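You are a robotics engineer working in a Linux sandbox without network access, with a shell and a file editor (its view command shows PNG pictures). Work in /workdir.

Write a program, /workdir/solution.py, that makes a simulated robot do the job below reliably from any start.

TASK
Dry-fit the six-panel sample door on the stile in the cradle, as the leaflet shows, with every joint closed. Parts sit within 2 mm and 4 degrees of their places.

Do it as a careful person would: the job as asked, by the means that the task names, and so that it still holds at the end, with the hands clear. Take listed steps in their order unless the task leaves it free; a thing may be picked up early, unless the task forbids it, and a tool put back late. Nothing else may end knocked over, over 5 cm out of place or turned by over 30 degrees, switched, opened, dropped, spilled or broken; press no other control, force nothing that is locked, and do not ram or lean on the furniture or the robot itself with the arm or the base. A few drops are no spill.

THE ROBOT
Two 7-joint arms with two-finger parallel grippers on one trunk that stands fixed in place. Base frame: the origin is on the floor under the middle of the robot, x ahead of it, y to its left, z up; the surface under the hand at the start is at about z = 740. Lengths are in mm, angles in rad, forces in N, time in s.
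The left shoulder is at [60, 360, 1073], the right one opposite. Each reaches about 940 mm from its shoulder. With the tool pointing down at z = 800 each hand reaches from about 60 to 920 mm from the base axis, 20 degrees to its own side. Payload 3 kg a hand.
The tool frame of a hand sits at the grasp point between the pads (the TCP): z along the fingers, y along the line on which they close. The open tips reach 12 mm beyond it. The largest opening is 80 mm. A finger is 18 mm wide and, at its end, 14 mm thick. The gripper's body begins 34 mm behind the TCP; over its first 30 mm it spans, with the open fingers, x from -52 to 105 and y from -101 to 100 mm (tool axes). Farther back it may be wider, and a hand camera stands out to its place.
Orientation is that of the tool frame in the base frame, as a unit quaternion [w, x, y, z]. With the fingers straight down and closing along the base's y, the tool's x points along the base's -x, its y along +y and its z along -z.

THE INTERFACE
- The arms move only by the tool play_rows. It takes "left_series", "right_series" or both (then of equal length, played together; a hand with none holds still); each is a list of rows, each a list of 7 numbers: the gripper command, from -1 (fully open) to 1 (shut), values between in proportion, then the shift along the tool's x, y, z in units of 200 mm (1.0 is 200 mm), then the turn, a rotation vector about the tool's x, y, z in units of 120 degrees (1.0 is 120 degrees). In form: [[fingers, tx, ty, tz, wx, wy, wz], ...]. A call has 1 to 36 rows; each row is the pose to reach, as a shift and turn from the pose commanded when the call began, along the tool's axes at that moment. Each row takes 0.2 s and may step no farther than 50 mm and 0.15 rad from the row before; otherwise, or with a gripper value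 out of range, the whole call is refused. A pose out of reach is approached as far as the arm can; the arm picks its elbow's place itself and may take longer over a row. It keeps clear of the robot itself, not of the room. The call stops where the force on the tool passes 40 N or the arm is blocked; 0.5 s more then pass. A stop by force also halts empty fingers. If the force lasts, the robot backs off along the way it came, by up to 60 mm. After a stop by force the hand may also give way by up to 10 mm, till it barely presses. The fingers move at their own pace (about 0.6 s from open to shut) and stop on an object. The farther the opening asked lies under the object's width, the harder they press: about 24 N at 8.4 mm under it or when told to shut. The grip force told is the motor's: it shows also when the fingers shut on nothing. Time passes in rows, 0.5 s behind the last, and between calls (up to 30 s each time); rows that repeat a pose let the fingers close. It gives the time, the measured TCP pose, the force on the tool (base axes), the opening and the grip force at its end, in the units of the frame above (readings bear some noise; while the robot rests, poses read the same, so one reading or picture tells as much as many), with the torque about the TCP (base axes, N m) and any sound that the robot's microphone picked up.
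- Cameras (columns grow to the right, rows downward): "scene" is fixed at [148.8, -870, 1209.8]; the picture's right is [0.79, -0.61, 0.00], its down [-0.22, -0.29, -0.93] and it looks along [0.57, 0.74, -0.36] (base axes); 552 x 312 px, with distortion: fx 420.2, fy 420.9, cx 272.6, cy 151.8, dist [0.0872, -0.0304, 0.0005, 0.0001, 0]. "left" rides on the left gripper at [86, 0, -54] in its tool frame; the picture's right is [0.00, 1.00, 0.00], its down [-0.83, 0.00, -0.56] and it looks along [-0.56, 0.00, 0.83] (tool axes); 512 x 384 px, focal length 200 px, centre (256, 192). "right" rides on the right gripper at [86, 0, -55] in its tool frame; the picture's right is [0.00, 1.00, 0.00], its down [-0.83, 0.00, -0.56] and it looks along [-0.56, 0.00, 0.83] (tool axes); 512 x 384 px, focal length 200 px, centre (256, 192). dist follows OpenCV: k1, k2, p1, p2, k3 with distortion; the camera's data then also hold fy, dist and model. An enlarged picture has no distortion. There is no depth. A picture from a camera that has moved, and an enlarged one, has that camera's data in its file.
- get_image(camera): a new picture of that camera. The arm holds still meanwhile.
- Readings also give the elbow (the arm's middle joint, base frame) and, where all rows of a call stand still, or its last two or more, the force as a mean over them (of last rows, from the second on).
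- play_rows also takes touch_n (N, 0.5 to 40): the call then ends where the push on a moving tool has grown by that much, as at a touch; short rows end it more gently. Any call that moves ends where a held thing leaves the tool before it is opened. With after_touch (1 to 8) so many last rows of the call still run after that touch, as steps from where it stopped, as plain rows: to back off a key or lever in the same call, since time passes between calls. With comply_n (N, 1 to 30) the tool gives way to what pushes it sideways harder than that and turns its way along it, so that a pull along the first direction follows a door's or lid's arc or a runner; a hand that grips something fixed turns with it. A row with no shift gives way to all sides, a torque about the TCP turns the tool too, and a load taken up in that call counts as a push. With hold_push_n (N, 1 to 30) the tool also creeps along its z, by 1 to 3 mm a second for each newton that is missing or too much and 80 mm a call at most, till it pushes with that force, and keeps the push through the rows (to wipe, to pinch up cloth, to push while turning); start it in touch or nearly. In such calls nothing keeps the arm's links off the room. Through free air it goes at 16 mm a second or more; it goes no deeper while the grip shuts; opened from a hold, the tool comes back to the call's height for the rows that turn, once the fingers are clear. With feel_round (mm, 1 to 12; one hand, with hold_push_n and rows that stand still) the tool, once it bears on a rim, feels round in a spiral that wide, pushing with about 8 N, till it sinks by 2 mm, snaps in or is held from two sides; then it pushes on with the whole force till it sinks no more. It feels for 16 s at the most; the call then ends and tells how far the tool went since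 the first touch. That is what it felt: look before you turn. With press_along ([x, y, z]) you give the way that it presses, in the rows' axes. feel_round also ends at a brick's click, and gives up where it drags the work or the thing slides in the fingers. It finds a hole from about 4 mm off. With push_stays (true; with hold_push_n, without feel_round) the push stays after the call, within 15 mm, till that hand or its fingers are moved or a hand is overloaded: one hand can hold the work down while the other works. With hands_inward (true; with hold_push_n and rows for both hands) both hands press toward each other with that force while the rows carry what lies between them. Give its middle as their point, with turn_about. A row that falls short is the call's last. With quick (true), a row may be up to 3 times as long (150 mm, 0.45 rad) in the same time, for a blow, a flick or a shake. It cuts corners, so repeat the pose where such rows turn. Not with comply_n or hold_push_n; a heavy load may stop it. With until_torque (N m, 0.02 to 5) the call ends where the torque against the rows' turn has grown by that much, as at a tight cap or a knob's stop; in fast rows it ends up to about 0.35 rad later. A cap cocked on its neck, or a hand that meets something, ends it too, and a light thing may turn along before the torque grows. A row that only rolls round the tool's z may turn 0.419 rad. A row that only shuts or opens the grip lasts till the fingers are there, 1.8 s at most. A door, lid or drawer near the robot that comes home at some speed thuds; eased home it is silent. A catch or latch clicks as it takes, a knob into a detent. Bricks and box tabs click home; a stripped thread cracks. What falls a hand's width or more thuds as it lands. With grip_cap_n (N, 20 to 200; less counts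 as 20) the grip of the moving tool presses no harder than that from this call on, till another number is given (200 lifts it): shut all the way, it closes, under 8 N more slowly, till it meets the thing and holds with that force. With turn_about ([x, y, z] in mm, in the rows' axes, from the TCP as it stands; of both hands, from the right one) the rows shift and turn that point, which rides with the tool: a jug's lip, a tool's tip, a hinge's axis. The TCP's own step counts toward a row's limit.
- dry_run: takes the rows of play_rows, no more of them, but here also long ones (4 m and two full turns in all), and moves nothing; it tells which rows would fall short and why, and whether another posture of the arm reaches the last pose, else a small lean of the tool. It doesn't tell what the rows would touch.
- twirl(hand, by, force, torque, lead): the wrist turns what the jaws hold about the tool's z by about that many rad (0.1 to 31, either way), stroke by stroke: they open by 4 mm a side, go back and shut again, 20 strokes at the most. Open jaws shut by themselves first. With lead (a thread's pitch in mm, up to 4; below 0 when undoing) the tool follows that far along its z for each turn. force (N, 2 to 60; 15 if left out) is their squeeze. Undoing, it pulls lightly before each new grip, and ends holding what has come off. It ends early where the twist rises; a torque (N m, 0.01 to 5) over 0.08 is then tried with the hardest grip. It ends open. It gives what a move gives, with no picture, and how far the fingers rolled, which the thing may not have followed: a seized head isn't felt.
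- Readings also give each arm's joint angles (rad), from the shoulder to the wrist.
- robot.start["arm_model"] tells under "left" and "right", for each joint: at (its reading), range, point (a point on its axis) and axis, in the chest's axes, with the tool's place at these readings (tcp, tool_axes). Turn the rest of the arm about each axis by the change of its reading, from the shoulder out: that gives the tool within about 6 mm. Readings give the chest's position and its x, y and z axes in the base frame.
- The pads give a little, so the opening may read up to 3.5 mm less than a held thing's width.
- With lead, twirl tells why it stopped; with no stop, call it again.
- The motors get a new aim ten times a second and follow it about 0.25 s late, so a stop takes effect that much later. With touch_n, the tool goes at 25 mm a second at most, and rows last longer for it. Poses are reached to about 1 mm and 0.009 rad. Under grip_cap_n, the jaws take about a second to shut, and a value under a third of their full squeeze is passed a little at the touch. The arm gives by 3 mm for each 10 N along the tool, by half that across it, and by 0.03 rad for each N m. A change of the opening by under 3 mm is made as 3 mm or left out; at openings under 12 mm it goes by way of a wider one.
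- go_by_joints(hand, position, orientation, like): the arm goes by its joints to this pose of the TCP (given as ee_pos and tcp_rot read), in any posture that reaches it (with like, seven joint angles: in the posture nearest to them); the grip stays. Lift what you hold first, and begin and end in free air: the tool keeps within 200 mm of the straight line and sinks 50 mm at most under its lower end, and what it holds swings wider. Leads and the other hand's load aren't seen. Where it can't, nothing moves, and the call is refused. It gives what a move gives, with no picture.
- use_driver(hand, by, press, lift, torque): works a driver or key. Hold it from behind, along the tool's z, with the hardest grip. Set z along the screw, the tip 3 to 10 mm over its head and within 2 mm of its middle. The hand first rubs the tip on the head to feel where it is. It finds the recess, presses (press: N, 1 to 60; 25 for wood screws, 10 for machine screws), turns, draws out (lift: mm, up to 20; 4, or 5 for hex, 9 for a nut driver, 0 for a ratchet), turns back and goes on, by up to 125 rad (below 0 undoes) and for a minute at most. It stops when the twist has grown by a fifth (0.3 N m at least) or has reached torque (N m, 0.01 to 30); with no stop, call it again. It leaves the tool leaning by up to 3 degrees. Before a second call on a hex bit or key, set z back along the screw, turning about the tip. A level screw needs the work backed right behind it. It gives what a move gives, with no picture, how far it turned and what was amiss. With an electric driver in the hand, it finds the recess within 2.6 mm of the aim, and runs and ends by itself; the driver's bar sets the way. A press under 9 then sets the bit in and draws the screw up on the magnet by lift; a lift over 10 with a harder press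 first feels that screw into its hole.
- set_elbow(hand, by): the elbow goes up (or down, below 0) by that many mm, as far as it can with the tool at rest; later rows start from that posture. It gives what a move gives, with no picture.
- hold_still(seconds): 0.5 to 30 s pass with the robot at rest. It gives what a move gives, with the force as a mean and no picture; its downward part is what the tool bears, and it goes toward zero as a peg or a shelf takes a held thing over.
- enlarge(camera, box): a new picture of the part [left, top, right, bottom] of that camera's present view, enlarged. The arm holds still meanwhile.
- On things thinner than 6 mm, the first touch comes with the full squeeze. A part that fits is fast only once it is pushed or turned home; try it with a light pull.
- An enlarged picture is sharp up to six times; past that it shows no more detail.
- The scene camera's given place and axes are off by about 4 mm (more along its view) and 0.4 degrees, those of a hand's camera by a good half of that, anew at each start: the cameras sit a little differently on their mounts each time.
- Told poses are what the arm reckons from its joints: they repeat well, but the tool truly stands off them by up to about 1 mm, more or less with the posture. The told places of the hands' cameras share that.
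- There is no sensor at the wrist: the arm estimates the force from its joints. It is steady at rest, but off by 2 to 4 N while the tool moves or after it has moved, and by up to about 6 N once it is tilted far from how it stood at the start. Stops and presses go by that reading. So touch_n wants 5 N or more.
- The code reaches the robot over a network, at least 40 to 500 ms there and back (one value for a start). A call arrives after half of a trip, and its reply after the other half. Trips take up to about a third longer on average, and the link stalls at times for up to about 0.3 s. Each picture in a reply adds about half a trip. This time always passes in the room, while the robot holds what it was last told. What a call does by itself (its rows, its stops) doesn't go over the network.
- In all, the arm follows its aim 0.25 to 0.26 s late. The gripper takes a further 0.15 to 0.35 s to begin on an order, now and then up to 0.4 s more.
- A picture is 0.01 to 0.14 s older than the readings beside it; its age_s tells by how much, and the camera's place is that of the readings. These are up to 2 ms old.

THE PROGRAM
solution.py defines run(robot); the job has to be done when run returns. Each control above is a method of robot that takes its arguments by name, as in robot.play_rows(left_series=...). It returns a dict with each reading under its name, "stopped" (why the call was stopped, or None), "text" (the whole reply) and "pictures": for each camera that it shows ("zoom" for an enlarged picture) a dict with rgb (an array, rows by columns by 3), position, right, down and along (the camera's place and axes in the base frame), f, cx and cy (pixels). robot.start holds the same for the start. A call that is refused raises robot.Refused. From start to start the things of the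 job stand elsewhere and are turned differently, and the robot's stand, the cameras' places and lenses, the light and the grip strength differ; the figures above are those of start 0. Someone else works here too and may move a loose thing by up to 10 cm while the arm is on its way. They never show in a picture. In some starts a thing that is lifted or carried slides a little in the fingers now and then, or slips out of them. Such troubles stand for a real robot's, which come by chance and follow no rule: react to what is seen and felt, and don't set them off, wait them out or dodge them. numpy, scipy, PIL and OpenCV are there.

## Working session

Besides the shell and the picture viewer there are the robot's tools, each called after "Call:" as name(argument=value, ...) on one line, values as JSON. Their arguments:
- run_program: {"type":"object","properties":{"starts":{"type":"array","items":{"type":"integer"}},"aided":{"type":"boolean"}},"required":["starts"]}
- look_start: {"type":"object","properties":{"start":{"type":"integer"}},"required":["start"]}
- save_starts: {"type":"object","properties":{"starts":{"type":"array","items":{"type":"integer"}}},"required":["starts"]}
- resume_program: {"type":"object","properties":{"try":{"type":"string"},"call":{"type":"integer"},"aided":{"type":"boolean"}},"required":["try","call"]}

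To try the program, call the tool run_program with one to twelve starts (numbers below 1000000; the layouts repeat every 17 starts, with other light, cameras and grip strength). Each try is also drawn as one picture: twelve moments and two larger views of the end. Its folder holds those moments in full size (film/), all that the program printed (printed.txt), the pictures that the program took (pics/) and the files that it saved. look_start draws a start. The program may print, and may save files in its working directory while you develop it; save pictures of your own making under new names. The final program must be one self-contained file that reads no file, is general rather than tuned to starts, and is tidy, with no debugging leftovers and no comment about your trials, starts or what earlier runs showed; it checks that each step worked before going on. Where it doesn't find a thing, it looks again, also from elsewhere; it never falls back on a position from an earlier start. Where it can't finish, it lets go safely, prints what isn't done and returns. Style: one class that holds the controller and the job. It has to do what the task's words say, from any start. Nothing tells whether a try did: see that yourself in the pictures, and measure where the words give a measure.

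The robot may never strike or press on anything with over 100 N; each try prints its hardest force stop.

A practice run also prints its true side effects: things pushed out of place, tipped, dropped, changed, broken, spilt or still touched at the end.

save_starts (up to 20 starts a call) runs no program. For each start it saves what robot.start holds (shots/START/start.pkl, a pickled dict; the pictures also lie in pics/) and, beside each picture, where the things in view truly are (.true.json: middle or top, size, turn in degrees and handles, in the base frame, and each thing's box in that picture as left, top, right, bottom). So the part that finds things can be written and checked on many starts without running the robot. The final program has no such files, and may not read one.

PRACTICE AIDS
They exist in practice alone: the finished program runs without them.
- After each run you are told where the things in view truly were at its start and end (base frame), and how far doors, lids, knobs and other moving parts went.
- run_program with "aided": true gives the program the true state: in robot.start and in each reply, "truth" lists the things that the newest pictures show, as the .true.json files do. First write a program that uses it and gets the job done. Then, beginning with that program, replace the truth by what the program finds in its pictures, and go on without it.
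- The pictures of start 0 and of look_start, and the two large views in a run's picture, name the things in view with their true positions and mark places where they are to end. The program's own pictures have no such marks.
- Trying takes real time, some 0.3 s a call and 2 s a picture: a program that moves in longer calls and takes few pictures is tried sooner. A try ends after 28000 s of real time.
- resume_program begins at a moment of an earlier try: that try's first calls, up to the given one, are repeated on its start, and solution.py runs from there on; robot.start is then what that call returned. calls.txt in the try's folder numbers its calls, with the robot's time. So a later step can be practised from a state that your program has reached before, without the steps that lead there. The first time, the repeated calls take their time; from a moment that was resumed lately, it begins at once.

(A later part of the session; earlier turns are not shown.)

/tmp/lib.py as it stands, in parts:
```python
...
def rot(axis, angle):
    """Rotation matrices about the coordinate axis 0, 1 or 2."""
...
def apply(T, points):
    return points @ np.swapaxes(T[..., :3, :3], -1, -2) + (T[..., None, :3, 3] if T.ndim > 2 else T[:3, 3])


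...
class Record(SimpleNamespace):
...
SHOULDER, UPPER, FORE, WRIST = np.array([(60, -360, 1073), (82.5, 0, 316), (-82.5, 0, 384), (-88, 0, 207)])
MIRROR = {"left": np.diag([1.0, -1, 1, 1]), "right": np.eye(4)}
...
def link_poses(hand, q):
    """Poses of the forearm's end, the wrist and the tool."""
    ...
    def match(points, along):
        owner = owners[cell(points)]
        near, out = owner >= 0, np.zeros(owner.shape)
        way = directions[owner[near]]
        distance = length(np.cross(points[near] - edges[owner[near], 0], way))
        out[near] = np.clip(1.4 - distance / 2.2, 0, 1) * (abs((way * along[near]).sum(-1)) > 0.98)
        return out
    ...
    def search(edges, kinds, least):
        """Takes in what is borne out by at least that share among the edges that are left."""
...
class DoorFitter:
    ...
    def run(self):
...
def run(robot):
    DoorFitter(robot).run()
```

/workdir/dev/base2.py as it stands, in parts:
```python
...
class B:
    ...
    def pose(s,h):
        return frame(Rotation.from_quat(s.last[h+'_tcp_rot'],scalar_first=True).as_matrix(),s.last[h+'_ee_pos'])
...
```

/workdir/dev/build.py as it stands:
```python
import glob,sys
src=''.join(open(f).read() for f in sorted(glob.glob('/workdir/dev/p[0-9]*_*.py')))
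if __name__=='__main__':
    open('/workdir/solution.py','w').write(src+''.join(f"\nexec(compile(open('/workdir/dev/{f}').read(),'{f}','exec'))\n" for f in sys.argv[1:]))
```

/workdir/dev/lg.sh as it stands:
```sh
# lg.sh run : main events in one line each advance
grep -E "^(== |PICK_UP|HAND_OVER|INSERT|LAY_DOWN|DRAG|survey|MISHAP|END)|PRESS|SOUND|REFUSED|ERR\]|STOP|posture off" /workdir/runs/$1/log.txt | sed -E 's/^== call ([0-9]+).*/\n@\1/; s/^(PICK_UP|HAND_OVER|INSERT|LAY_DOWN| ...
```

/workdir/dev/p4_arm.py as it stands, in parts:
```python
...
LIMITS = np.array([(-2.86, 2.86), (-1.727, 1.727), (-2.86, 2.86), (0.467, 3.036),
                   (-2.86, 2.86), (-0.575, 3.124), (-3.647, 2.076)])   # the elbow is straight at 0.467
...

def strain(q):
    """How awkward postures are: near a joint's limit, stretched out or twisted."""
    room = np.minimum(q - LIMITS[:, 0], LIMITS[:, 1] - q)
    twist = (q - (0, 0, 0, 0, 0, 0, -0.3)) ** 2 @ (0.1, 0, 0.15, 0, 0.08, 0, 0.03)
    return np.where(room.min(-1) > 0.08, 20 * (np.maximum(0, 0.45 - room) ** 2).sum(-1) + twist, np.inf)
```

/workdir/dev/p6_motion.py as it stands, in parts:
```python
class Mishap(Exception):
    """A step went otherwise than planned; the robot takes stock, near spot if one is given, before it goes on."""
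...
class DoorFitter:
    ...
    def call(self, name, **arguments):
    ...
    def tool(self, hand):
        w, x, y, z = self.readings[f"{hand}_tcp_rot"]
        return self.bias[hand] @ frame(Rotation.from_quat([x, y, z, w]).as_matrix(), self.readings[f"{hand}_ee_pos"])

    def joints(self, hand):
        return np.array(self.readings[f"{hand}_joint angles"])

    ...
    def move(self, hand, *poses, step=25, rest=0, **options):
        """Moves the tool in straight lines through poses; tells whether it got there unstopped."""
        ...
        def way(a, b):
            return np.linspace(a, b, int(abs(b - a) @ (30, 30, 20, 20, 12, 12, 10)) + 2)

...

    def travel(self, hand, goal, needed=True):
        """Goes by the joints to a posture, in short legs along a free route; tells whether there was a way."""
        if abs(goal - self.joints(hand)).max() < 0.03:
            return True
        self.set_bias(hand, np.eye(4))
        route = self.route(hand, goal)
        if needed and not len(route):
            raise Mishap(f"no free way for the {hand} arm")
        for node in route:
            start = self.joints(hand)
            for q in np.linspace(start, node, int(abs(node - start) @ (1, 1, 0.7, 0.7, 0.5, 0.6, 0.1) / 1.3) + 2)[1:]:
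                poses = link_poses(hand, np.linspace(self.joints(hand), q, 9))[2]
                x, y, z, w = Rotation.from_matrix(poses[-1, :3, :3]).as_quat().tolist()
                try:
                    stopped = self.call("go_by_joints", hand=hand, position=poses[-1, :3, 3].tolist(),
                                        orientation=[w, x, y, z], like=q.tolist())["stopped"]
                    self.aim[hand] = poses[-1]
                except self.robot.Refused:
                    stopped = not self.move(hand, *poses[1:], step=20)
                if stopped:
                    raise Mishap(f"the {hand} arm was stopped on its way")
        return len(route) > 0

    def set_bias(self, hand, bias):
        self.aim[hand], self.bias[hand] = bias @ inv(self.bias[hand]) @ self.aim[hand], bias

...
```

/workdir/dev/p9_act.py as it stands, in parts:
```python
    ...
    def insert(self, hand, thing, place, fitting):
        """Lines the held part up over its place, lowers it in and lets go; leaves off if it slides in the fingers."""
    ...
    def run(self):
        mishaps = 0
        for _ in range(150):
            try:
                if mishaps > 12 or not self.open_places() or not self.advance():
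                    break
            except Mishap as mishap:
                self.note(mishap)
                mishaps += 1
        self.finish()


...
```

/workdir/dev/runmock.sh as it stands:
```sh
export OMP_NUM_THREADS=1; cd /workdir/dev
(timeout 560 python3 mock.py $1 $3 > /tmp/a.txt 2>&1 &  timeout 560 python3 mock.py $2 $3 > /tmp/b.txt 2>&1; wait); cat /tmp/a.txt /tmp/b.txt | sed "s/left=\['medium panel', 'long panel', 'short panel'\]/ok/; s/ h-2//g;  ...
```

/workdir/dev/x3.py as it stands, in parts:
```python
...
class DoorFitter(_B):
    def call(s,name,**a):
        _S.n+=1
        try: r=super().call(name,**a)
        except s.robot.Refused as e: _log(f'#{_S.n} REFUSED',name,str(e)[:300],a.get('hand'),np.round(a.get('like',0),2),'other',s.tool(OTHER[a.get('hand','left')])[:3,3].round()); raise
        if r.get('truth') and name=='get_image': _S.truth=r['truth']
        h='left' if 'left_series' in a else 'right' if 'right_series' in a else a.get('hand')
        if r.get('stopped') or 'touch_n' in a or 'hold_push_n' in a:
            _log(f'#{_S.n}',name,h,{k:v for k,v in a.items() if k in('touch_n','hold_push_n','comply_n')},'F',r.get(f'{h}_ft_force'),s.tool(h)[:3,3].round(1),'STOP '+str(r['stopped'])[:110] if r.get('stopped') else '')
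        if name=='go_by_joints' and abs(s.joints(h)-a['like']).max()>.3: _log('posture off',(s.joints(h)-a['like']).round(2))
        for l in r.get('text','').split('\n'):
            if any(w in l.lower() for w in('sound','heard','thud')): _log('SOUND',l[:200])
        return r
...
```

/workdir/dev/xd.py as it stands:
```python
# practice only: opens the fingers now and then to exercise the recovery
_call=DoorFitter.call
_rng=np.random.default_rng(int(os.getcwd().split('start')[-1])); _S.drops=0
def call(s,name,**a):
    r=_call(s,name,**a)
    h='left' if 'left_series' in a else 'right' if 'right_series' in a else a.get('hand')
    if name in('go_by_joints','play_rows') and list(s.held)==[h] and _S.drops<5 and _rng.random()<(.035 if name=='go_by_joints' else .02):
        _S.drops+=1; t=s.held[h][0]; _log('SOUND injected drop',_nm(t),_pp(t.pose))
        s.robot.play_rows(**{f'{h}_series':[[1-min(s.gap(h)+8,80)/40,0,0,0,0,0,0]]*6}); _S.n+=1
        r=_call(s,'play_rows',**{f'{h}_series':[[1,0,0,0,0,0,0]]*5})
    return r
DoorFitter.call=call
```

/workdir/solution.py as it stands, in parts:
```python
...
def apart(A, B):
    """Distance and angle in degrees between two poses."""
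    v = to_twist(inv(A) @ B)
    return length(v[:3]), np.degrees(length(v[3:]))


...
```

Call:
run_program(starts=[77,78,79,82,84], aided=true)

```text
start 77: the program ran to its end; ended at 3054 s after 2931 calls; force stops 0; side effects: none; picture: runs/024_start77/film.png
truly, at the start (base frame, mm): door stile middle [751.0, -14.0, 756.0], turned -91.0 degrees; bottom door rail middle [930.0, 357.0, 751.0], turned -151.0 degrees; lock door rail middle [559.0, 348.0, 751.0], turned -14.0 degrees; frieze door rail middle [552.0, 228.0, 751.0], turned 146.0 degrees; top door rail middle [711.0, 493.0, 751.0], turned -115.0 degrees; medium raised panel middle [743.0, -349.0, 779.0], turned -81.0 degrees; medium raised panel middle [762.0, -468.0, 779.0], turned -81.0 degrees; medium muntin middle [669.0, -169.0, 753.0], turned -170.0 degrees; long raised panel middle [672.0, -376.0, 779.0], turned -81.0 degrees; long raised panel middle [834.0, -442.0, 779.0], turned -81.0 degrees; long muntin middle [632.0, 40.0, 753.0], turned 25.0 degrees; short raised panel middle [690.0, -494.0, 779.0], turned -81.0 degrees; short raised panel middle [815.0, -323.0, 779.0], turned -81.0 degrees; short muntin middle [615.0, -92.0, 753.0], turned -53.0 degrees; door stile middle [878.0, -55.0, 756.0], turned -89.0 degrees; rail holder middle [680.0, 345.0, 754.0], turned -90.0 degrees
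truly, at the end (base frame, mm): door stile middle [820.0, 1.0, 926.0], turned -90.0 degrees; bottom door rail middle [820.0, 171.0, 847.0], turned -90.0 degrees; lock door rail middle [820.0, 42.0, 847.0], turned -90.0 degrees; frieze door rail middle [820.0, -108.0, 847.0], turned 90.0 degrees; top door rail middle [820.0, -184.0, 847.0], turned -90.0 degrees; medium raised panel middle [820.0, 104.0, 884.0], turned 90.0 degrees; medium raised panel middle [820.0, 103.0, 809.0], turned 91.0 degrees; medium muntin middle [820.0, 104.0, 846.0], turned 90.0 degrees; long raised panel middle [820.0, -37.0, 809.0], turned 90.0 degrees; long raised panel middle [820.0, -36.0, 884.0], turned 90.0 degrees; long muntin middle [820.0, -36.0, 846.0], turned 89.0 degrees; short raised panel middle [820.0, -147.0, 809.0], turned -90.0 degrees; short raised panel middle [819.0, -145.0, 884.0], turned 90.0 degrees; short muntin middle [820.0, -146.0, 846.0], turned -90.0 degrees; door stile middle [820.0, 0.0, 768.0], turned -90.0 degrees
Trouble: the stile slipped out of the left hand.
Trouble: the frieze rail slipped out of the left hand.
Trouble: the medium panel is not where it should be in the left hand.
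Trouble: the long panel slipped out of the right hand.
Trouble: the long panel slipped out of the right hand.
Trouble: the right hand has lost its proper hold of the long panel.
Trouble: the long panel slipped out of the right hand.
Trouble: the long muntin slipped out of the right hand.
The door is fitted.

start 78: the program ran to its end; ended at 2596 s after 2572 calls; force stops 0; side effects: none; picture: runs/024_start78/film.png
truly, at the start (base frame, mm): door stile middle [734.0, 118.0, 756.0], turned -88.0 degrees; bottom door rail middle [561.0, 208.0, 751.0], turned 149.0 degrees; lock door rail middle [642.0, 678.0, 751.0], turned -24.0 degrees; frieze door rail middle [860.0, 513.0, 751.0], turned -145.0 degrees; top door rail middle [565.0, 343.0, 751.0], turned -84.0 degrees; medium raised panel middle [649.0, -177.0, 779.0], turned -91.0 degrees; medium raised panel middle [647.0, -297.0, 779.0], turned -91.0 degrees; medium muntin middle [617.0, 16.0, 753.0], turned 80.0 degrees; long raised panel middle [574.0, -191.0, 779.0], turned -91.0 degrees; long raised panel middle [722.0, -283.0, 779.0], turned -91.0 degrees; long muntin middle [649.0, 183.0, 753.0], turned 79.0 degrees; short raised panel middle [572.0, -311.0, 779.0], turned -91.0 degrees; short raised panel middle [724.0, -163.0, 779.0], turned -91.0 degrees; short muntin middle [905.0, 185.0, 753.0], turned 157.0 degrees; door stile middle [820.0, 150.0, 768.0], turned -90.0 degrees; panel holder middle [648.0, -237.0, 754.0], turned -91.0 degrees
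truly, at the end (base frame, mm): door stile middle [820.0, 150.0, 926.0], turned -90.0 degrees; bottom door rail middle [820.0, 321.0, 847.0], turned -90.0 degrees; lock door rail middle [820.0, 191.0, 847.0], turned 91.0 degrees; frieze door rail middle [820.0, 42.0, 847.0], turned 90.0 degrees; top door rail middle [820.0, -34.0, 847.0], turned -90.0 degrees; medium raised panel middle [819.0, 253.0, 809.0], turned -90.0 degrees; medium raised panel middle [820.0, 253.0, 884.0], turned -91.0 degrees; medium muntin middle [820.0, 253.0, 846.0], turned 89.0 degrees; long raised panel middle [820.0, 113.0, 809.0], turned -90.0 degrees; long raised panel middle [820.0, 114.0, 884.0], turned -90.0 degrees; long muntin middle [820.0, 113.0, 846.0], turned 90.0 degrees; short raised panel middle [820.0, 4.0, 809.0], turned 90.0 degrees; short raised panel middle [820.0, 5.0, 884.0], turned -90.0 degrees; short muntin middle [820.0, 4.0, 846.0], turned 90.0 degrees; door stile middle [820.0, 150.0, 768.0], turned -90.0 degrees; rail holder middle [680.0, 495.0, 754.0], turned -90.0 degrees
Trouble: the lock rail slipped out of the left hand.
Trouble: the bottom rail slipped out of the left hand.
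Trouble: the long panel slipped out of the left hand.
Trouble: the long muntin slipped out of the left hand.
Trouble: the short muntin slipped out of the left hand.
Trouble: the medium panel slipped out of the left hand.
Trouble: the long panel slipped out of the left hand.
The door is fitted.

start 79: the program ran to its end; ended at 2395 s after 2360 calls; force stops 0; side effects: none; picture: runs/024_start79/film.png
truly, at the start (base frame, mm): door stile middle [696.0, 47.0, 756.0], turned -92.0 degrees; bottom door rail middle [916.0, 314.0, 751.0], turned 3.0 degrees; lock door rail middle [729.0, 291.0, 751.0], turned -83.0 degrees; frieze door rail middle [803.0, 386.0, 751.0], turned -162.0 degrees; top door rail middle [686.0, 593.0, 755.0], turned -5.0 degrees; medium raised panel middle [739.0, -258.0, 779.0], turned -76.0 degrees; medium raised panel middle [767.0, -375.0, 779.0], turned -76.0 degrees; medium muntin middle [584.0, 197.0, 753.0], turned -24.0 degrees; long raised panel middle [669.0, -291.0, 779.0], turned -76.0 degrees; long raised panel middle [836.0, -342.0, 779.0], turned -76.0 degrees; long muntin middle [562.0, 332.0, 753.0], turned 91.0 degrees; short raised panel middle [698.0, -407.0, 779.0], turned -76.0 degrees; short raised panel middle [808.0, -226.0, 779.0], turned -76.0 degrees; short muntin middle [762.0, -44.0, 753.0], turned -122.0 degrees; door stile middle [820.0, 50.0, 768.0], turned -90.0 degrees; panel holder middle [753.0, -317.0, 754.0], turned -76.0 degrees
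truly, at the end (base frame, mm): door stile middle [820.0, 50.0, 926.0], turned -90.0 degrees; bottom door rail middle [820.0, 222.0, 847.0], turned -90.0 degrees; lock door rail middle [820.0, 92.0, 847.0], turned 90.0 degrees; frieze door rail middle [820.0, -58.0, 847.0], turned 90.0 degrees; top door rail middle [820.0, -134.0, 847.0], turned -90.0 degrees; medium raised panel middle [820.0, 153.0, 809.0], turned -90.0 degrees; medium raised panel middle [820.0, 153.0, 884.0], turned 90.0 degrees; medium muntin middle [820.0, 154.0, 846.0], turned -90.0 degrees; long raised panel middle [819.0, 12.0, 884.0], turned -90.0 degrees; long raised panel middle [820.0, 13.0, 809.0], turned -90.0 degrees; long muntin middle [820.0, 14.0, 846.0], turned -90.0 degrees; short raised panel middle [820.0, -95.0, 809.0], turned -90.0 degrees; short raised panel middle [819.0, -95.0, 884.0], turned -90.0 degrees; short muntin middle [820.0, -96.0, 846.0], turned -90.0 degrees; door stile middle [820.0, 50.0, 768.0], turned -90.0 degrees; rail holder middle [662.0, 403.0, 754.0], turned -92.0 degrees
Trouble: the bottom rail slipped out of the left hand.
Trouble: the top rail slipped out of the left hand.
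Trouble: the short panel slipped out of the right hand.
Trouble: the medium panel slipped out of the left hand.
Trouble: the long panel slipped out of the right hand.
The door is fitted.

start 82: the program ran to its end; ended at 2403 s after 2450 calls; force stops 0; side effects: none; picture: runs/024_start82/film.png
truly, at the start (base frame, mm): door stile middle [693.0, 230.0, 756.0], turned -90.0 degrees; bottom door rail middle [614.0, 662.0, 751.0], turned 97.0 degrees; lock door rail middle [780.0, 479.0, 757.0], turned -3.0 degrees; frieze door rail middle [559.0, 518.0, 751.0], turned -6.0 degrees; top door rail middle [754.0, 261.0, 751.0], turned -4.0 degrees; medium raised panel middle [681.0, -126.0, 779.0], turned -69.0 degrees; medium raised panel middle [724.0, -237.0, 779.0], turned -69.0 degrees; medium muntin middle [618.0, 174.0, 753.0], turned -76.0 degrees; long raised panel middle [616.0, -167.0, 779.0], turned -69.0 degrees; long raised panel middle [789.0, -196.0, 779.0], turned -69.0 degrees; long muntin middle [583.0, 349.0, 753.0], turned -87.0 degrees; short raised panel middle [660.0, -279.0, 779.0], turned -69.0 degrees; short raised panel middle [745.0, -84.0, 779.0], turned -69.0 degrees; short muntin middle [548.0, 170.0, 753.0], turned 133.0 degrees; door stile middle [820.0, 200.0, 768.0], turned -90.0 degrees; panel holder middle [702.0, -182.0, 754.0], turned -69.0 degrees
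truly, at the end (base frame, mm): door stile middle [820.0, 200.0, 926.0], turned -90.0 degrees; bottom door rail middle [820.0, 371.0, 847.0], turned -90.0 degrees; lock door rail middle [820.0, 241.0, 847.0], turned 90.0 degrees; frieze door rail middle [820.0, 92.0, 847.0], turned 90.0 degrees; top door rail middle [820.0, 16.0, 847.0], turned -90.0 degrees; medium raised panel middle [820.0, 304.0, 809.0], turned -90.0 degrees; medium raised panel middle [820.0, 303.0, 884.0], turned -90.0 degrees; medium muntin middle [820.0, 303.0, 846.0], turned 90.0 degrees; long raised panel middle [820.0, 164.0, 809.0], turned 90.0 degrees; long raised panel middle [820.0, 163.0, 884.0], turned -90.0 degrees; long muntin middle [820.0, 163.0, 846.0], turned 90.0 degrees; short raised panel middle [820.0, 54.0, 809.0], turned -91.0 degrees; short raised panel middle [820.0, 54.0, 884.0], turned -90.0 degrees; short muntin middle [820.0, 54.0, 846.0], turned 90.0 degrees; door stile middle [820.0, 200.0, 768.0], turned -90.0 degrees; rail holder middle [680.0, 545.0, 754.0], turned -90.0 degrees
Trouble: the long panel slipped out of the left hand.
Trouble: the stile slipped out of the left hand.
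Trouble: the medium muntin slipped out of the left hand.
Trouble: the stile slipped out of the left hand.
The door is fitted.

start 84: the program ran to its end; ended at 2623 s after 2174 calls; force stops 1, the hardest at 40 N; side effects: none; picture: runs/024_start84/film.png
truly, at the start (base frame, mm): door stile middle [716.0, 200.0, 756.0], turned -90.0 degrees; bottom door rail middle [615.0, 207.0, 751.0], turned -118.0 degrees; lock door rail middle [777.0, 644.0, 751.0], turned 179.0 degrees; frieze door rail middle [539.0, 411.0, 751.0], turned 74.0 degrees; top door rail middle [805.0, 465.0, 751.0], turned -53.0 degrees; medium raised panel middle [665.0, -95.0, 779.0], turned -90.0 degrees; medium raised panel middle [665.0, -215.0, 779.0], turned -90.0 degrees; medium muntin middle [645.0, 31.0, 753.0], turned 89.0 degrees; long raised panel middle [590.0, -110.0, 779.0], turned -90.0 degrees; long raised panel middle [740.0, -200.0, 779.0], turned -90.0 degrees; long muntin middle [604.0, 346.0, 753.0], turned 20.0 degrees; short raised panel middle [590.0, -230.0, 779.0], turned -90.0 degrees; short raised panel middle [740.0, -80.0, 779.0], turned -90.0 degrees; short muntin middle [663.0, 246.0, 753.0], turned -2.0 degrees; door stile middle [896.0, 218.0, 766.0], turned -134.0 degrees; panel holder middle [665.0, -155.0, 754.0], turned -90.0 degrees
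truly, at the end (base frame, mm): door stile middle [820.0, 200.0, 926.0], turned -90.0 degrees; bottom door rail middle [819.0, 370.0, 847.0], turned -90.0 degrees; lock door rail middle [820.0, 240.0, 847.0], turned -90.0 degrees; frieze door rail middle [820.0, 91.0, 847.0], turned -90.0 degrees; top door rail middle [820.0, 15.0, 847.0], turned -90.0 degrees; medium raised panel middle [819.0, 303.0, 809.0], turned -90.0 degrees; medium raised panel middle [820.0, 302.0, 884.0], turned -90.0 degrees; medium muntin middle [820.0, 303.0, 846.0], turned -90.0 degrees; long raised panel middle [820.0, 163.0, 809.0], turned 90.0 degrees; long raised panel middle [819.0, 162.0, 884.0], turned 90.0 degrees; long muntin middle [820.0, 163.0, 846.0], turned 90.0 degrees; short raised panel middle [820.0, 53.0, 809.0], turned 90.0 degrees; short raised panel middle [819.0, 52.0, 884.0], turned -90.0 degrees; short muntin middle [819.0, 54.0, 846.0], turned -90.0 degrees; door stile middle [820.0, 200.0, 768.0], turned -90.0 degrees; rail holder middle [680.0, 545.0, 754.0], turned -90.0 degrees
Trouble: the bottom rail is not where it should be.
Trouble: the right arm was stopped on its way.
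Trouble: the top rail has been moved.
Trouble: the medium panel slipped out of the left hand.
Trouble: the medium muntin slipped out of the left hand.
Trouble: the short muntin slipped out of the left hand.
Trouble: the short panel slipped out of the left hand.
The door is fitted.
```

```bash
cd /workdir; bash dev/lg.sh 024_start84 | cut -c1-3000; grep -n "stopped on its way" -B25 -A12 runs/024_start84/log.txt | cut -c1-230
```

```text
 @0 survey | @127 ERR bottomR ov5 MISHAP the bottom rail is not where it should be | @178 survey pk l stile lay l stile stop8 | @333 pk l stile | @355 in l stile refused refused refused refused stop9 refused refused #439 go_by_joints right {} F [0.3, 0.8, 1.1] [555.7 267.9 758.3] STOP stopped (right hand): the forc posture off [-0.03 -0.03  0.04  0.03 -0.15 -0.04  0.32] MISHAP the right arm was stopped on its way | @439 in l stile stop9 | @501 pk r stile lay r stile stop8 | @542 pk l friezeR | @569 in l friezeR | @613 pk l topR MISHAP the top rail has been moved | @626 survey pk l topR | @695 in l topR | @738 pk l lockR | @766 in l lockR | @806 pk l bottomR | @827 in l bottomR stop9 | @867 pk l medP | @891 in l medP SOUND injected drop medP (818.9 302.4 965.5|90.2 -0.2 -0.5) MISHAP the medium panel slipped out of the left hand | @906 survey | @979 pk l longP | @1003 in l longP | @1073 pk r shortP | @1100 ho r shortP | @1135 in l shortP SOUND injected drop shortP (820.9 52.6 964.5|89.7 0.1 0.3) | @1195 pk l longM | @1222 in l longM | @1292 pk l medM | @1315 in l medM SOUND injected drop medM (819.4 302.1 947.2|-90.1 0.2 -180.0) MISHAP the medium muntin slipped out of the left hand | @1350 survey | @1428 pk l shortM | @1451 in l shortM SOUND injected drop shortM (820.5 53.9 927.2|90.2 0.2 180.0) MISHAP the short muntin slipped out of the left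 hand | @1506 survey | @1595 pk l medP | @1619 in l medP | @1691 pk r longP | @1717 ho r longP | @1754 in l longP | @1829 pk r shortP | @1856 ho r shortP | @1891 in l shortP SOUND injected drop shortP (820.1 53.9 943.8|-89.9 -0.1 -180.0) MISHAP the short panel slipped out of the left hand | @1931 survey | @2019 pk l stile | @2043 in l stile END real 2081 cpu 162 MB 479 
23- CLOSE_ON left stile
24-  #309 play_rows left {'touch_n': 10} F [-0.1, -0.9, -0.6] [853.  173.2 780.2] 
25-LAY_DOWN left stile
26- #324 play_rows left {'touch_n': 8} F [-1.1, 0.9, 1.1] [543.  -11.9 768.1] STOP stopped in row 18 (left hand): the force on the tool changed by as much as was asked; the commanded pose now l
27- LET_GO left gap21.8 grip34 F[-1.1, 0.9, 1.1]
28- see stile (542.9 -75.1 755.8|89.6 -0.1 -0.1) [true [542.0, -74.0, 756.0] y90.0 t0] d 2.0/0.1 cam 2.0 sh0.98 ov14 0s
29-== call 333 t=387 real=341 fitted=0
30-PICK_UP left stile ax1 at[60.  0.  8.] z[ 0.  0. -1.] c1.3 lean0
31- see stile (541.8 -74.2 756.1|89.5 0.0 -0.2) [true [542.0, -74.0, 756.0] y90.0 t0] d 1.4/0.2 cam 1.3 sh1.00 ov15 0s
32- CLOSE_ON left stile
33-  #343 play_rows left {'touch_n': 10} F [-1.1, -0.5, 0.6] [542.1 -13.8 767.5] 
34-== call 355 t=421 real=372 fitted=0
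35-INSERT left stile ax1 at[60. -0.  8.] z[ 0. -0. -1.] c1.1 rel0
36- #367 play_rows left {'touch_n': 9} F [-0.8, 1.3, -0.3] [820.  139.2 803.5] 
37- see stile (820.9 198.6 791.7|-90.3 -0.3 1.6) [true [821.0, 199.0, 793.0] y-90.0 t0] d 0.9/1.9 cam 0.7 1.0 sh0.90 ov16,17 0s
38- #394 REFUSED go_by_joints it found no way there; nothing moved right [ 1.76  1.21 -1.15  0.99 -0.6   0.18 -1.46] other [819. 141. 803.]
39- #396 REFUSED go_by_joints it found no way there; nothing moved right [ 1.92  1.5  -1.26  1.1  -0.92  0.04 -1.75] other [820. 140. 803.]
40- #398 REFUSED go_by_joints it found no way there; nothing moved right [ 1.21  1.15 -0.55  0.88 -0.83  0.37 -1.24] other [820. 140. 803.]
41- #401 REFUSED go_by_joints it found no way there; nothing moved right [ 1.33  1.55 -1.09  0.89 -0.43  0.27 -1.8 ] other [819. 140. 803.]
42- see stile (819.9 199.9 792.5|-90.3 -0.2 0.5) [true [820.0, 200.0, 793.0] y-90.0 t1] d 0.8/0.4 cam 0.3 1.0 0.8 sh0.91 ov18,19,20 0s
43- #427 play_rows left {'touch_n': 9} F [-2.1, 0.4, 0.7] [819.5 139.7 797.2] STOP stopped in row 7 (left hand): the force on the tool changed by as much as was asked; the commanded pose now li
44- #435 REFUSED go_by_joints it found no way there; nothing moved right [ 0.91  1.06  0.28  1.48  0.18 -0.42  0.  ] other [819. 141. 802.]
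45- #437 REFUSED go_by_joints it found no way there; nothing moved right [ 1.27  1.16 -0.07  1.1   0.13 -0.36 -1.04] other [819. 140. 803.]
46- #439 go_by_joints right {} F [0.3, 0.8, 1.1] [555.7 267.9 758.3] STOP stopped (right hand): the force on the tool passed its limit at 40 N (the readings are from after the stop); t
47- posture off [-0.03 -0.03  0.04  0.03 -0.15 -0.04  0.32]
48:MISHAP the right arm was stopped on its way
49-== call 439 t=531 real=483 fitted=0
50-INSERT left stile ax1 at[59. -0.  7.] z[-0.  0. -1.] c2.7 rel0
51- #454 play_rows left {'touch_n': 9} F [0.0, -0.1, -1.0] [819.3 140.1 802.3] 
52- see stile (820.0 199.3 791.8|-89.8 0.1 0.4) [true [820.0, 200.0, 792.0] y-90.0 t2] d 0.9/0.2 cam 0.5 0.9 sh0.91 ov21,22 0s
53- #476 play_rows left {'touch_n': 9} F [-3.5, 2.5, 1.3] [820.2 139.9 778. ] STOP stopped in row 14 (left hand): the force on the tool changed by as much as was asked; the commanded pose now l
54- LET_GO left gap21.7 grip34 F[-3.5, 2.5, 1.3]
55- SEAT_HOME stile from 0.5
56-  see stile (819.8 199.0 767.3|-89.8 0.0 0.4) [true [820.0, 200.0, 768.0] y-90.0 t0] d 0.7/0.4 cam 0.5 1.2 sh0.94 ov23,24 0s
57-== call 501 t=602 real=538 fitted=1
58-PICK_UP right stile ax1 at[60.  0. -8.] z[ 0.   0.5 -0.9] c3.6 lean10
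59- see stile (715.8 200.1 755.6|-89.9 0.0 -179.0) [true [716.0, 200.0, 756.0] y-90.0 t180] d 1.5/0.3 cam 0.5 sh1.00 ov25 0s
60- CLOSE_ON right stile
```

```bash
cd /workdir; sed -n '425,442p' runs/024_start84/calls.txt | cut -c1-260; sed -n 1,22p runs/024_start84/log.txt | cut -c1-200; grep -c REFUSED runs/02[0-4]*/log.txt runs/019*/log.txt
```

```text
425 511.6 s play_rows
426 512.7 s play_rows
427 513.9 s play_rows
428 520.0 s go_by_joints
429 521.8 s go_by_joints
430 523.5 s go_by_joints
431 526.5 s play_rows
432 529.2 s play_rows
433 531.1 s go_by_joints
434 533.3 s play_rows
435 535.8 s play_rows
436 537.9 s play_rows
437 539.6 s go_by_joints
438 541.1 s go_by_joints
439 542.8 s go_by_joints
440 544.4 s go_by_joints
441 545.4 s go_by_joints
442 546.7 s hold_still
== call 0 t=0 real=0 fitted=-1
survey ()
lacking [] cradle[820 200 767] panel holder[ 665 -155  753] stile[896 217 765] rail holder[680 544 753] leaflet[1008 -221  878] stile[716 201 755] bottomR[615 207 750] friezeR[805 464 750] topR[539 41
== call 127 t=110 real=152 fitted=0
EXAMINE stile
 see stile (895.8 217.5 764.6|-134.2 -2.5 -2.1) [true [896.0, 218.0, 766.0] y-134.0 t4] d 0.3/0.1 cam 0.7 0.6 sh0.97 ov1,2 0s
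EXAMINE stile
 see stile (715.4 199.0 755.4|-89.9 -0.0 -179.3) [true [716.0, 200.0, 756.0] y-90.0 t180] d 1.6/0.3 cam 1.5 0.5 sh0.99 ov3,4 0s
EXAMINE bottomR
 see bottomR (615.2 206.7 750.2|-117.5 -0.2 -90.0) [true [600.0, 181.0, 751.0] y-118.0 t90 ERR] d 0.0/0.0 cam 0.9 1.2 sh0.43 ov5,6 1s
MISHAP the bottom rail is not where it should be
== call 178 t=190 real=198 fitted=0
survey (array([615.22, 206.72, 750.23]),)
lacking [] cradle[820 199 767] panel holder[ 665 -156  753] stile[895 218 767] rail holder[681 546 752] leaflet[1008 -221  878] stile[716 199 755] friezeR[804 463 751] topR[539 410 751] longM[604 345 
EXAMINE friezeR
 see friezeR (805.5 464.1 750.1|127.4 0.1 -90.1) [true [805.0, 465.0, 751.0] y-53.0 t90] d 2.1/1.4 cam 1.0 1.0 sh0.84 ov7,8 1s
EXAMINE topR
 see topR (538.9 411.2 749.7|74.3 0.2 -90.0) [true [539.0, 411.0, 751.0] y74.0 t90] d 1.6/0.8 cam 1.3 1.3 sh0.97 ov9,10 0s
EXAMINE bottomR
 see bottomR (600.4 181.3 750.4|62.4 -0.1 -90.1) [true [600.0, 181.0, 751.0] y-118.0 t90] d 0.5/0.2 cam 0.8 0.3 sh0.83 ov11,12 1s
PICK_UP left stile ax1 at[60.  0.  8.] z[ 0.3  0.4 -0.9] c1.3 lean0
 see stile (895.2 217.1 766.0|-134.3 -2.7 -2.4) [true [896.0, 218.0, 766.0] y-134.0 t4] d 1.2/0.5 cam 0.5 sh0.97 ov13 0s
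runs/020_start52/log.txt:0
runs/020_start53/log.txt:1
runs/020_start54/log.txt:0
runs/020_start55/log.txt:3
runs/020_start58/log.txt:0
runs/021_start55/log.txt:0
runs/022_start55/log.txt:0
runs/023_start60/log.txt:0
runs/023_start61/log.txt:0
runs/023_start62/log.txt:0
runs/023_start65/log.txt:0
runs/023_start67/log.txt:0
runs/024_start77/log.txt:2
runs/024_start78/log.txt:1
runs/024_start79/log.txt:0
runs/024_start82/log.txt:0
runs/024_start84/log.txt:6
runs/019_start51/log.txt:0
runs/019_start57/log.txt:1
runs/019_start63/log.txt:1
runs/019_start64/log.txt:0
runs/019_start66/log.txt:2
```

```bash
cd /workdir/dev; export OMP_NUM_THREADS=1; cat > t26.py <<'EOF'
import re,glob,numpy as np
from build import src
exec(src)
np.set_printoptions(precision=2,suppress=True,linewidth=200)
for f in sorted(glob.glob('/workdir/runs/0[12]*/log.txt')):
    L=open(f).read().split('\n')
    for i,l in enumerate(L):
        m=re.search(r'REFUSED go_by_joints (.*) (left|right) \[(.*)\] other \[(.*)\]',l)
        if m:
            h=m[2]; q=np.array(m[3].split(),float)
            R=rot(2,q[0])@rot(1,q[1])@rot(2,q[2]); e=apply(MIRROR[h],SHOULDER+R@UPPER); fo,w,t=link_poses(h,q)
            ctx=next(x for x in L[i::-1] if re.match('[A-Z]{4}|survey',x)).split()[:3]
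            print(f.split('/')[-2][:11],h[0],q,'el',e.round(),'wr',fo[:3,3].round(),'tcp',t[:3,3].round(),'o',m[4],ctx,m[1][:12])
EOF
python3 t26.py | cut -c1-230; grep -h "posture off" ../runs/0[12]*/log.txt | wc -l;  grep "posture off" ../runs/0[12]*/log.txt | cut -c1-120 | head -30
```

```text
018_start56 r [ 1.65  1.31 -0.58  1.15 -0.23  0.01 -0.25] el [  80.  -34. 1088.] wr [229. 271. 892.] tcp [283. 468. 797.] o 820. 159. 808. ['INSERT', 'left', 'stile'] it found no 
018_start56 r [ 1.57  0.87 -0.55  1.34 -0.61  0.4   0.42] el [ 103.  -73. 1223.] wr [ 289.  250. 1100.] tcp [403. 410. 991.] o 821. 203. 956. ['INSERT', 'left', 'medM'] it found no 
018_start59 r [ 0.08  1.04  0.46  0.86  0.4   1.09 -1.45] el [ 366. -299. 1169.] wr [ 734. -164. 1144.] tcp [ 820.  -10. 1005.] o  506.  576. 1136. ['INSERT', 'right', 'shortP'] it found no 
019_start57 l [ 0.24  0.81 -0.07  1.39  0.32  0.57 -0.26] el [ 339.  298. 1231.] wr [ 693.  237. 1073.] tcp [848. 203. 913.] o  506. -575. 1136. ['PICK_UP', 'left', 'lockR'] it found no 
019_start63 l [ 0.61  0.62  0.07  1.2  -0.77  1.1   1.28] el [ 262.  212. 1282.] wr [ 570.  -32. 1268.] tcp [ 740.  -45. 1121.] o 818.   4. 948. ['INSERT', 'right', 'shortM'] it found no 
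019_start66 l [ 0.12  0.76  0.39  1.46 -1.12  0.37 -0.2 ] el [ 327.  296. 1249.] wr [ 643.  115. 1102.] tcp [798.   5. 982.] o  506. -576. 1136. ['INSERT', 'left', 'stile'] it found no 
019_start66 l [0.2  1.13 0.12 0.97 0.49 0.97 1.55] el [ 372.  287. 1134.] wr [ 731.  181. 1013.] tcp [819.  79. 833.] o  506. -576. 1136. ['INSERT', 'left', 'stile'] it found no 
020_start53 l [ 0.38  0.91 -0.17  0.98 -0.6   0.73  0.84] el [ 343.  262. 1203.] wr [ 721.  161. 1164.] tcp [ 914.  166. 1048.] o  506. -574. 1136. ['INSERT', 'left', 'friezeR'] it found no 
020_start55 r [ 0.68  0.64 -0.13  1.5  -0.53  0.47 -1.42] el [ 264. -208. 1278.] wr [ 579.  -17. 1142.] tcp [ 742.   68. 1012.] o 820. 253. 934. ['INSERT', 'left', 'medM'] it found no 
020_start55 r [ 0.52  0.62 -0.02  1.39  0.15  0.38 -1.15] el [ 278. -237. 1282.] wr [ 614.  -53. 1194.] tcp [ 795.   45. 1103.] o 820. 253. 934. ['INSERT', 'left', 'medM'] it found no 
020_start55 r [ 0.62  0.76  0.04  1.37  0.19  0.4  -1.27] el [ 284. -196. 1245.] wr [ 576.   30. 1112.] tcp [726. 148. 993.] o 820. 253. 934. ['INSERT', 'left', 'medM'] it found no 
024_start77 r [-0.15  0.86  0.71  1.74 -0.42  0.02  0.37] el [ 345. -349. 1232.] wr [ 588. -127. 1017.] tcp [736.  21. 935.] o 820. 121. 803. ['INSERT', 'left', 'stile'] it found no 
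024_start77 r [ 0.16  0.78  0.35  1.82 -0.31 -0.4   0.49] el [ 329. -288. 1243.] wr [ 556. -115.  973.] tcp [729.  26. 939.] o 820. 120. 803. ['INSERT', 'left', 'stile'] it found no 
024_start78 r [ 0.8   0.55  0.2   1.68 -1.36  0.94 -0.9 ] el [ 211. -181. 1300.] wr [ 398.  123. 1134.] tcp [557. 182. 987.] o 820. 150. 961. ['INSERT', 'left', 'stile'] it found no 
024_start84 r [ 1.76  1.21 -1.15  0.99 -0.6   0.18 -1.46] el [  76.  -44. 1153.] wr [ 267.  300. 1146.] tcp [ 367.  499. 1116.] o 819. 141. 803. ['INSERT', 'left', 'stile'] it found no 
024_start84 r [ 1.92  1.5  -1.26  1.1  -0.92  0.04 -1.75] el [  25.  -35. 1070.] wr [211. 302. 995.] tcp [291. 487. 894.] o 820. 140. 803. ['INSERT', 'left', 'stile'] it found no 
024_start84 r [ 1.21  1.15 -0.55  0.88 -0.83  0.37 -1.24] el [ 212.  -78. 1138.] wr [ 461.  219. 1074.] tcp [608. 371. 999.] o 820. 140. 803. ['INSERT', 'left', 'stile'] it found no 
024_start84 r [ 1.33  1.55 -1.09  0.89 -0.43  0.27 -1.8 ] el [ 207.  -70. 1041.] wr [492. 177. 934.] tcp [660. 304. 854.] o 819. 140. 803. ['INSERT', 'left', 'stile'] it found no 
024_start84 r [ 0.91  1.06  0.28  1.48  0.18 -0.42  0.  ] el [ 235.  -98. 1158.] wr [324. 185. 901.] tcp [452. 366. 864.] o 819. 141. 802. ['INSERT', 'left', 'stile'] it found no 
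024_start84 r [ 1.27  1.16 -0.07  1.1   0.13 -0.36 -1.04] el [ 161.  -54. 1124.] wr [285. 273. 944.] tcp [375. 478. 961.] o 819. 140. 803. ['INSERT', 'left', 'stile'] it found no 
6
../runs/020_start52/log.txt: posture off [ 0.25  0.37  0.01 -0.17  0.5   0.03  0.94]
../runs/020_start55/log.txt: posture off [ 0.24  0.31  0.07  0.23 -0.14 -0.33  0.37]
../runs/023_start60/log.txt: posture off [-0.3  -0.    0.31  0.   -0.02  0.    0.01]
../runs/023_start60/log.txt: posture off [ 0.04  0.   -0.11 -0.04 -0.38 -0.    0.38]
../runs/023_start67/log.txt: posture off [ 0.1  -0.07 -0.1   0.08 -0.35 -0.07  0.3 ]
../runs/024_start84/log.txt: posture off [-0.03 -0.03  0.04  0.03 -0.15 -0.04  0.32]
```

```bash
cd /workdir/dev; cat > /tmp/e2.py <<'EOF'
import sys; sys.path.insert(0,'/workdir/dev'); from ed import *
f='p4_arm.py'
cut(f,'def strain(q):',None,'''def strain(q):
    """How awkward postures are: near a joint's limit, stretched out, twisted or with the elbow before the chest."""
    room = np.minimum(q - LIMITS[:, 0], LIMITS[:, 1] - q)
    inward = np.sin(q[..., 0]) * np.sin(q[..., 1])
    cost = 20 * ((np.maximum(0, 0.45 - room) ** 2).sum(-1) + np.maximum(0, inward - 0.6) ** 2)
    cost += (q - (0, 0, 0, 0, 0, 0, -0.3)) ** 2 @ (0.1, 0, 0.15, 0, 0.08, 0, 0.03)
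    return np.where((room.min(-1) > 0.08) & (inward < 0.8), cost, np.inf)
''')
f='p6_motion.py'
cut(f,'    def travel(self','    def set_bias(','''    def follow(self, hand, route):
        """Goes through postures by the joints, in short legs; leaves off where the arm takes another posture."""
        for node in route:
            start = self.joints(hand)
            for q in np.linspace(start, node, int(abs(node - start) @ (1, 1, 0.7, 0.7, 0.5, 0.6, 0.1) / 1.3) + 2)[1:]:
                poses = link_poses(hand, np.linspace(self.joints(hand), q, 9))[2]
                x, y, z, w = Rotation.from_matrix(poses[-1, :3, :3]).as_quat().tolist()
                try:
                    stopped = self.call("go_by_joints", hand=hand, position=poses[-1, :3, 3].tolist(),
                                        orientation=[w, x, y, z], like=q.tolist())["stopped"]
                    self.aim[hand] = poses[-1]
                except self.robot.Refused:
                    stopped = not self.move(hand, *poses[1:], step=20)
                if stopped:
                    raise Mishap(f"the {hand} arm was stopped on its way")
                if abs(self.joints(hand) - q).max() > 0.15:
                    return

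    def travel(self, hand, goal, needed=True):
        """Takes the tool through free air to where a posture puts it; tells whether there was a way."""
        if abs(goal - self.joints(hand)).max() < 0.03:
            return True
        self.set_bias(hand, np.eye(4))
        for _ in range(6):
            route = self.route(hand, goal)
            if not len(route):
                break
            self.follow(hand, route)
            if np.less(apart(self.tool(hand), link_poses(hand, goal)[2]), (6, 3)).all():
                return True
            self.aim[hand] = self.tool(hand)
        if needed:
            raise Mishap(f"no free way for the {hand} arm")
        return False

''')
sub('p9_act.py',"mishaps > 12","mishaps > 20")
sub('x3.py',"abs(s.joints(h)-a['like']).max()>.3","abs(s.joints(h)-a['like']).max()>.15")
EOF
python3 /tmp/e2.py; python3 build.py; awk 'length>120' ../solution.py; cat mock.py | cut -c1-220 | head -70;  W=130 bash runmock.sh 0,1,2,3,4,5,6,7,8 9,10,11,12,13,14,15,16
```

```text
from util import *
def world(L):
    T=truthof(L); W=[make_thing(k,P) for k,P in pickle.load(open(f'data/W{L}.pkl','rb'))]
    out=[t for t in fromtruth(T) if t.kind!='cradle']
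    for w in W:
        if w.kind=='cradle':
            w.pose=frame(rot(2,-np.pi/2),np.r_[(w.pose[:2,3]/10).round()*10,768]); out.append(w)
        elif w.kind=='leaflet': out.append(w)
        elif sum(t.kind==w.kind for t in out)<STOCK[w.kind] and not any(length(t.pose[:3,3]-w.pose[:3,3])<8 and t.kind==w.kind for t in out):
            t=min(T,key=lambda t:length(w.pose[:3,3]-t['centre']))
            if length(w.pose[:3,3]-t['centre'])<5: w.pose[:3,3]=t['centre']
            out.append(w)
    if not any(t.kind=='leaflet' for t in out): out.append(make_thing('leaflet',shift(1040,-420,876)@turn(2,-90)))
    return out
class R0:
    start={}
    for h in HANDS:
        q=DoorFitter.PARKED; T=link_poses(h,q)[2]; x,y,z,w=Rotation.from_matrix(T[:3,:3]).as_quat()
        start.update({f'{h}_tcp_rot':[w,x,y,z],f'{h}_ee_pos':T[:3,3],f'{h}_joint angles':q,f'{h}_finger_gap':80})
def gd(g,pose): return f"ax{abs(g.tool[:3,1]).argmax()} at{(g.tool[:3,3]+PAD*g.tool[:3,2]).round()} z{(pose@g.tool)[:3,2].round(1)}"

class Robot(R0):
    class Refused(Exception): pass
class Mock(DoorFitter):
    def __init__(s,L): super().__init__(Robot); s.L=L; s.log=[]; s.legs=0
    def put(s,h,q):
        T=link_poses(h,q)[2]; x,y,z,w=Rotation.from_matrix(T[:3,:3]).as_quat()
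        s.readings.update({f'{h}_tcp_rot':[w,x,y,z],f'{h}_ee_pos':T[:3,3],f'{h}_joint angles':q})
        for hand,(t,g) in s.held.items(): t.pose=s.tool(hand)@g
    def force(s,h,T):
        x,y,z,w=Rotation.from_matrix(T[:3,:3]).as_quat(); s.readings.update({f'{h}_tcp_rot':[w,x,y,z],f'{h}_ee_pos':T[:3,3]})
        for hand,(t,g) in s.held.items(): t.pose=s.tool(hand)@g
    def call(s,name,**a):
        if name=='go_by_joints': s.put(a['hand'],np.array(a['like'])); s.legs+=1
        return {'stopped':None}
    def move(s,h,*poses,**k):
        for T in poses:
            q,c=postures(h,T); d=np.where(np.isfinite(c),length(q-s.joints(h)),np.inf)
            if np.isinf(d.min()): s.log.append('!unreach'); s.put(h,s.joints(h)); s.aim[h]=T; s.force(h,T); continue
            s.put(h,q[d.argmin()]); s.aim[h]=T
        return True
    def set_fingers(s,h,o):
        s.opening[h]=o; s.readings[f'{h}_finger_gap']=o or s.next_width
    next_width=0
    def close_on(s,h,t,g): s.next_width=g.width; super().close_on(h,t,g); s.next_width=0
    def picture(s,h): return 1
    def track(s,*a,**k): return 1
    def check_hold(s,h): return True
    def examine(s,t): t.examined=True
    def sort_rails(s): pass
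    def survey(s,spot=None):
        if not s.things: s.things=world(s.L)
        else: s.log.append('S' if spot is None else '')
        s.behind=None
    def seat_home(s,place,t,h=0):
        t.pose=s.seat(place); v=s.joint_views(t,t.pose[:3,3]); s.log.append(f'h{h:.0f}'+('' if v else '!noview'))
        if PRESS:
            n=s.legs; s.press(t,0,3)
            if n==s.legs: s.log.append('!nopress')
        s.fitted[place]=t
    def advance(s):
        s.steps=getattr(s,'steps',0)+1
        if s.steps>60 or len(s.fitted)>STOPAT: return False
        return super().advance()
    def nm(s,t): return t.kind.replace(' muntin','M').replace(' rail','R').replace(' panel','P').replace('medium','med')
    def pick_up(s,h,t,g): s.log.append(f"| {s.nm(t)} {h[0]}{abs(g.tool[:3,1]).argmax()}c{g.cost:.0f}"+(f" lean{apart(g.meet,g.tool)[1]:.0f}" if apart(g.meet,g.tool)[1]>1 else '')); super().pick_up(h,t,g)
    def hand_over(s,*a): s.log.append('pass'); super().hand_over(*a)
    def lay_down(s,h,t,*a): super().lay_down(h,t,*a); t.pose=shift(z=2)@t.pose; s.log.append(f'aside{t.pose[:2,3].round()}')
    def drag(s,t,w): s.log.append(f'| drag {s.nm(t)} {w.hand[0]}{w.opening} {w.corners[1][:2].round()}{w.corners[-1][:2].round()}'); super().drag(t,w); t.pose=laid_flat(t,740)
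    def insert(s,h,t,p,f): s.log.append(f'in{abs(f.tool[:3,1]).argmax()}'); super().insert(h,t,p,f)
L0 15s legs309 left=[] | stile r1c1 aside[684 -49 ]  | drag bottomR l20 [ -0 150 ][-40 150 ]  | drag friezeR l20 [0 0 ][-20 -0 ]  
L1 24s legs361 left=[] | stile r1c3 lean10 aside[699 80 ] | stile r1c3 pass in1 | topR l0c1 in0 | friezeR l0c1 in0 | lockR l0c1 in
L2 15s legs315 left=[] | drag topR l20 [-10 15 ][-20 30 ]  | drag friezeR l20 [0 0 ][20 0 ]  | friezeR l0c4 in0 | bottomR l0c1 in0
L3 14s legs343 left=[] | drag stile l20 [0 0 ][-20 -0 ]  | stile l1c1 aside[ 589 -151 ] | lockR l0c1 in0  | friezeR l0c1 in0 | top
L4 27s legs330 left=[] | lockR l0c3 aside[804 478 ] | topR l0c1 in0 | stile l1c1 aside[549 408 ] | lockR l0c1 in0 | friezeR l0c2 i
L5 14s legs349 left=[] | stile l1c1 aside[558 367 ]  | drag lockR l20 [-30 -60 ][ -60 -120 ]  | drag stile l20 [ -0 120 ][ -0 120 
L6 54s legs347 left=[] | drag shortM l0 [0 0 ][-60 -0 ]  | lockR l0c1 aside[624 247 ] | lockR l0c1 in0 | bottomR l0c1 in0 | topR r
L7 19s legs313 left=[] | drag longM l20 [ -0 240 ][ -0 240 ] !unreach !unreach !unreach !unreach !unreach !unreach !unreach  | sti
L8 15s legs305 left=[] | stile l1c1 aside[696 140 ] | topR l0c1 in0 | friezeR l0c1 in0 | lockR l0c2 in0 | bottomR l0c2 in0 | medP 
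L9 19s legs353 left=[] | stile r1c1 aside[ 568 -232 ] | drag bottomR l20 [0 0 ][-20 -0 ]  | bottomR l0c3 aside[667 129 ] | drag st
L10 13s legs322 left=[] | stile l1c1 aside[700 111 ] | drag shortM l0 [-0 30 ][-0 30 ]  | shortM l1c3 aside[558 480 ] | topR l0c1 
L11 16s legs303 left=[] | shortM r1c3 aside[601 18 ] | drag bottomR l20 [-40 90 ][-80 180 ]  | friezeR l0c1 in0 | lockR l0c1 in0 |
L12 22s legs316 left=[] | stile l1c1 aside[692 156 ] | drag topR l20 [-0 60 ][-0 60 ]  | topR l0c5 lean10 aside[642 669 ] | drag l
L13 19s legs368 left=[] | medM l1c1 aside[645 631 ] | topR l0c1 aside[775 630 ]  | friezeR l0c1 aside[704 621 ]  | drag stile l20 
L14 14s legs289 left=[] | drag friezeR l20 [ -10 -105 ][ -20 -210 ]  | friezeR l0c4 in0 | topR l0c1 in0 | bottomR l0c2 in0 | lockR
L15 15s legs347 left=[] | stile r1c3 aside[555 153 ] | stile l2c5 pass pass in1 | bottomR l1c1 in1 | lockR l0c2 in0 | topR l1c1 pa
L16 29s legs328 left=[] | stile l1c1 aside[542 -68 ] | stile l1c2 in1 | stile r1c5 lean18 aside[542 -36 ] | friezeR l0c1 in0 | top
```

```bash
cd /workdir/dev; grep -c unreach /tmp/a.txt /tmp/b.txt; grep -o "^L[0-9]*\|![a-z]*" /tmp/a.txt /tmp/b.txt -h | tr '\n' ' '; export OMP_NUM_THREADS=1; cat > t27.py <<'EOF'
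from mock import *
import mock
class M(Mock):
    def drag(s,t,w):
        print(t.pose[:3,3].round(), w.tips[:3,3].round(), w.tips[:3,2].round(2), w.corners, w.posture.round(2)); super().drag(t,w); print(s.log); raise SystemExit
    def move(s,h,*p,**k):
        r=super().move(h,*p,**k); print(p[-1][:3,3].round(), s.joints(h).round(2)); return r
M(7).run()
EOF
python3 t27.py | tail -22 | cut -c1-200
```

```text
/tmp/a.txt:1
/tmp/b.txt:0
L0 L1 L2 L3 L4 L5 L6 L7 !unreach !unreach !unreach !unreach !unreach !unreach !unreach L8 L9 L10 L11 L12 L13 L14 L15 L16 [878.  72. 753.] [879.  72. 780.] [ 0.39 -0.11 -0.91] [[  0.   0.   0.]
 [ -0. 240.   0.]
 [ -0. 240.   0.]] [ 0.38  1.29 -0.08  0.78  0.07  0.66  0.05]
[879.  72. 788.] [ 0.38  1.4  -0.09  0.66  0.08  0.67  0.05]
[879.  72. 772.] [ 0.38  1.4  -0.09  0.66  0.08  0.67  0.05]
[879. 120. 772.] [ 0.33  1.31 -0.08  0.87  0.11  0.55 -0.04]
[879. 168. 772.] [ 0.26  1.23 -0.05  1.01  0.13  0.48 -0.13]
[879. 216. 772.] [ 0.19  1.18 -0.03  1.1   0.15  0.44 -0.21]
[879. 264. 772.] [ 0.12  1.16 -0.    1.16  0.17  0.42 -0.3 ]
[879. 312. 772.] [ 0.05  1.14  0.02  1.18  0.19  0.42 -0.39]
[879. 312. 817.] [ 0.06  1.04  0.    1.25  0.2   0.46 -0.39]
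['| drag longM l20 [ -0. 240.][ -0. 240.]', '!unreach', '!unreach', '!unreach', '!unreach', '!unreach', '!unreach', '!unreach']
```

```bash
cd /workdir; python3 dev/build.py x3.py; tail -2 solution.py; rm -rf runs/017* runs/018*/pics runs/019*/pics runs/020*/pics runs/021* runs/022* runs/023*/pics
```

```text
exec(compile(open('/workdir/dev/x3.py').read(),'x3.py','exec'))
```

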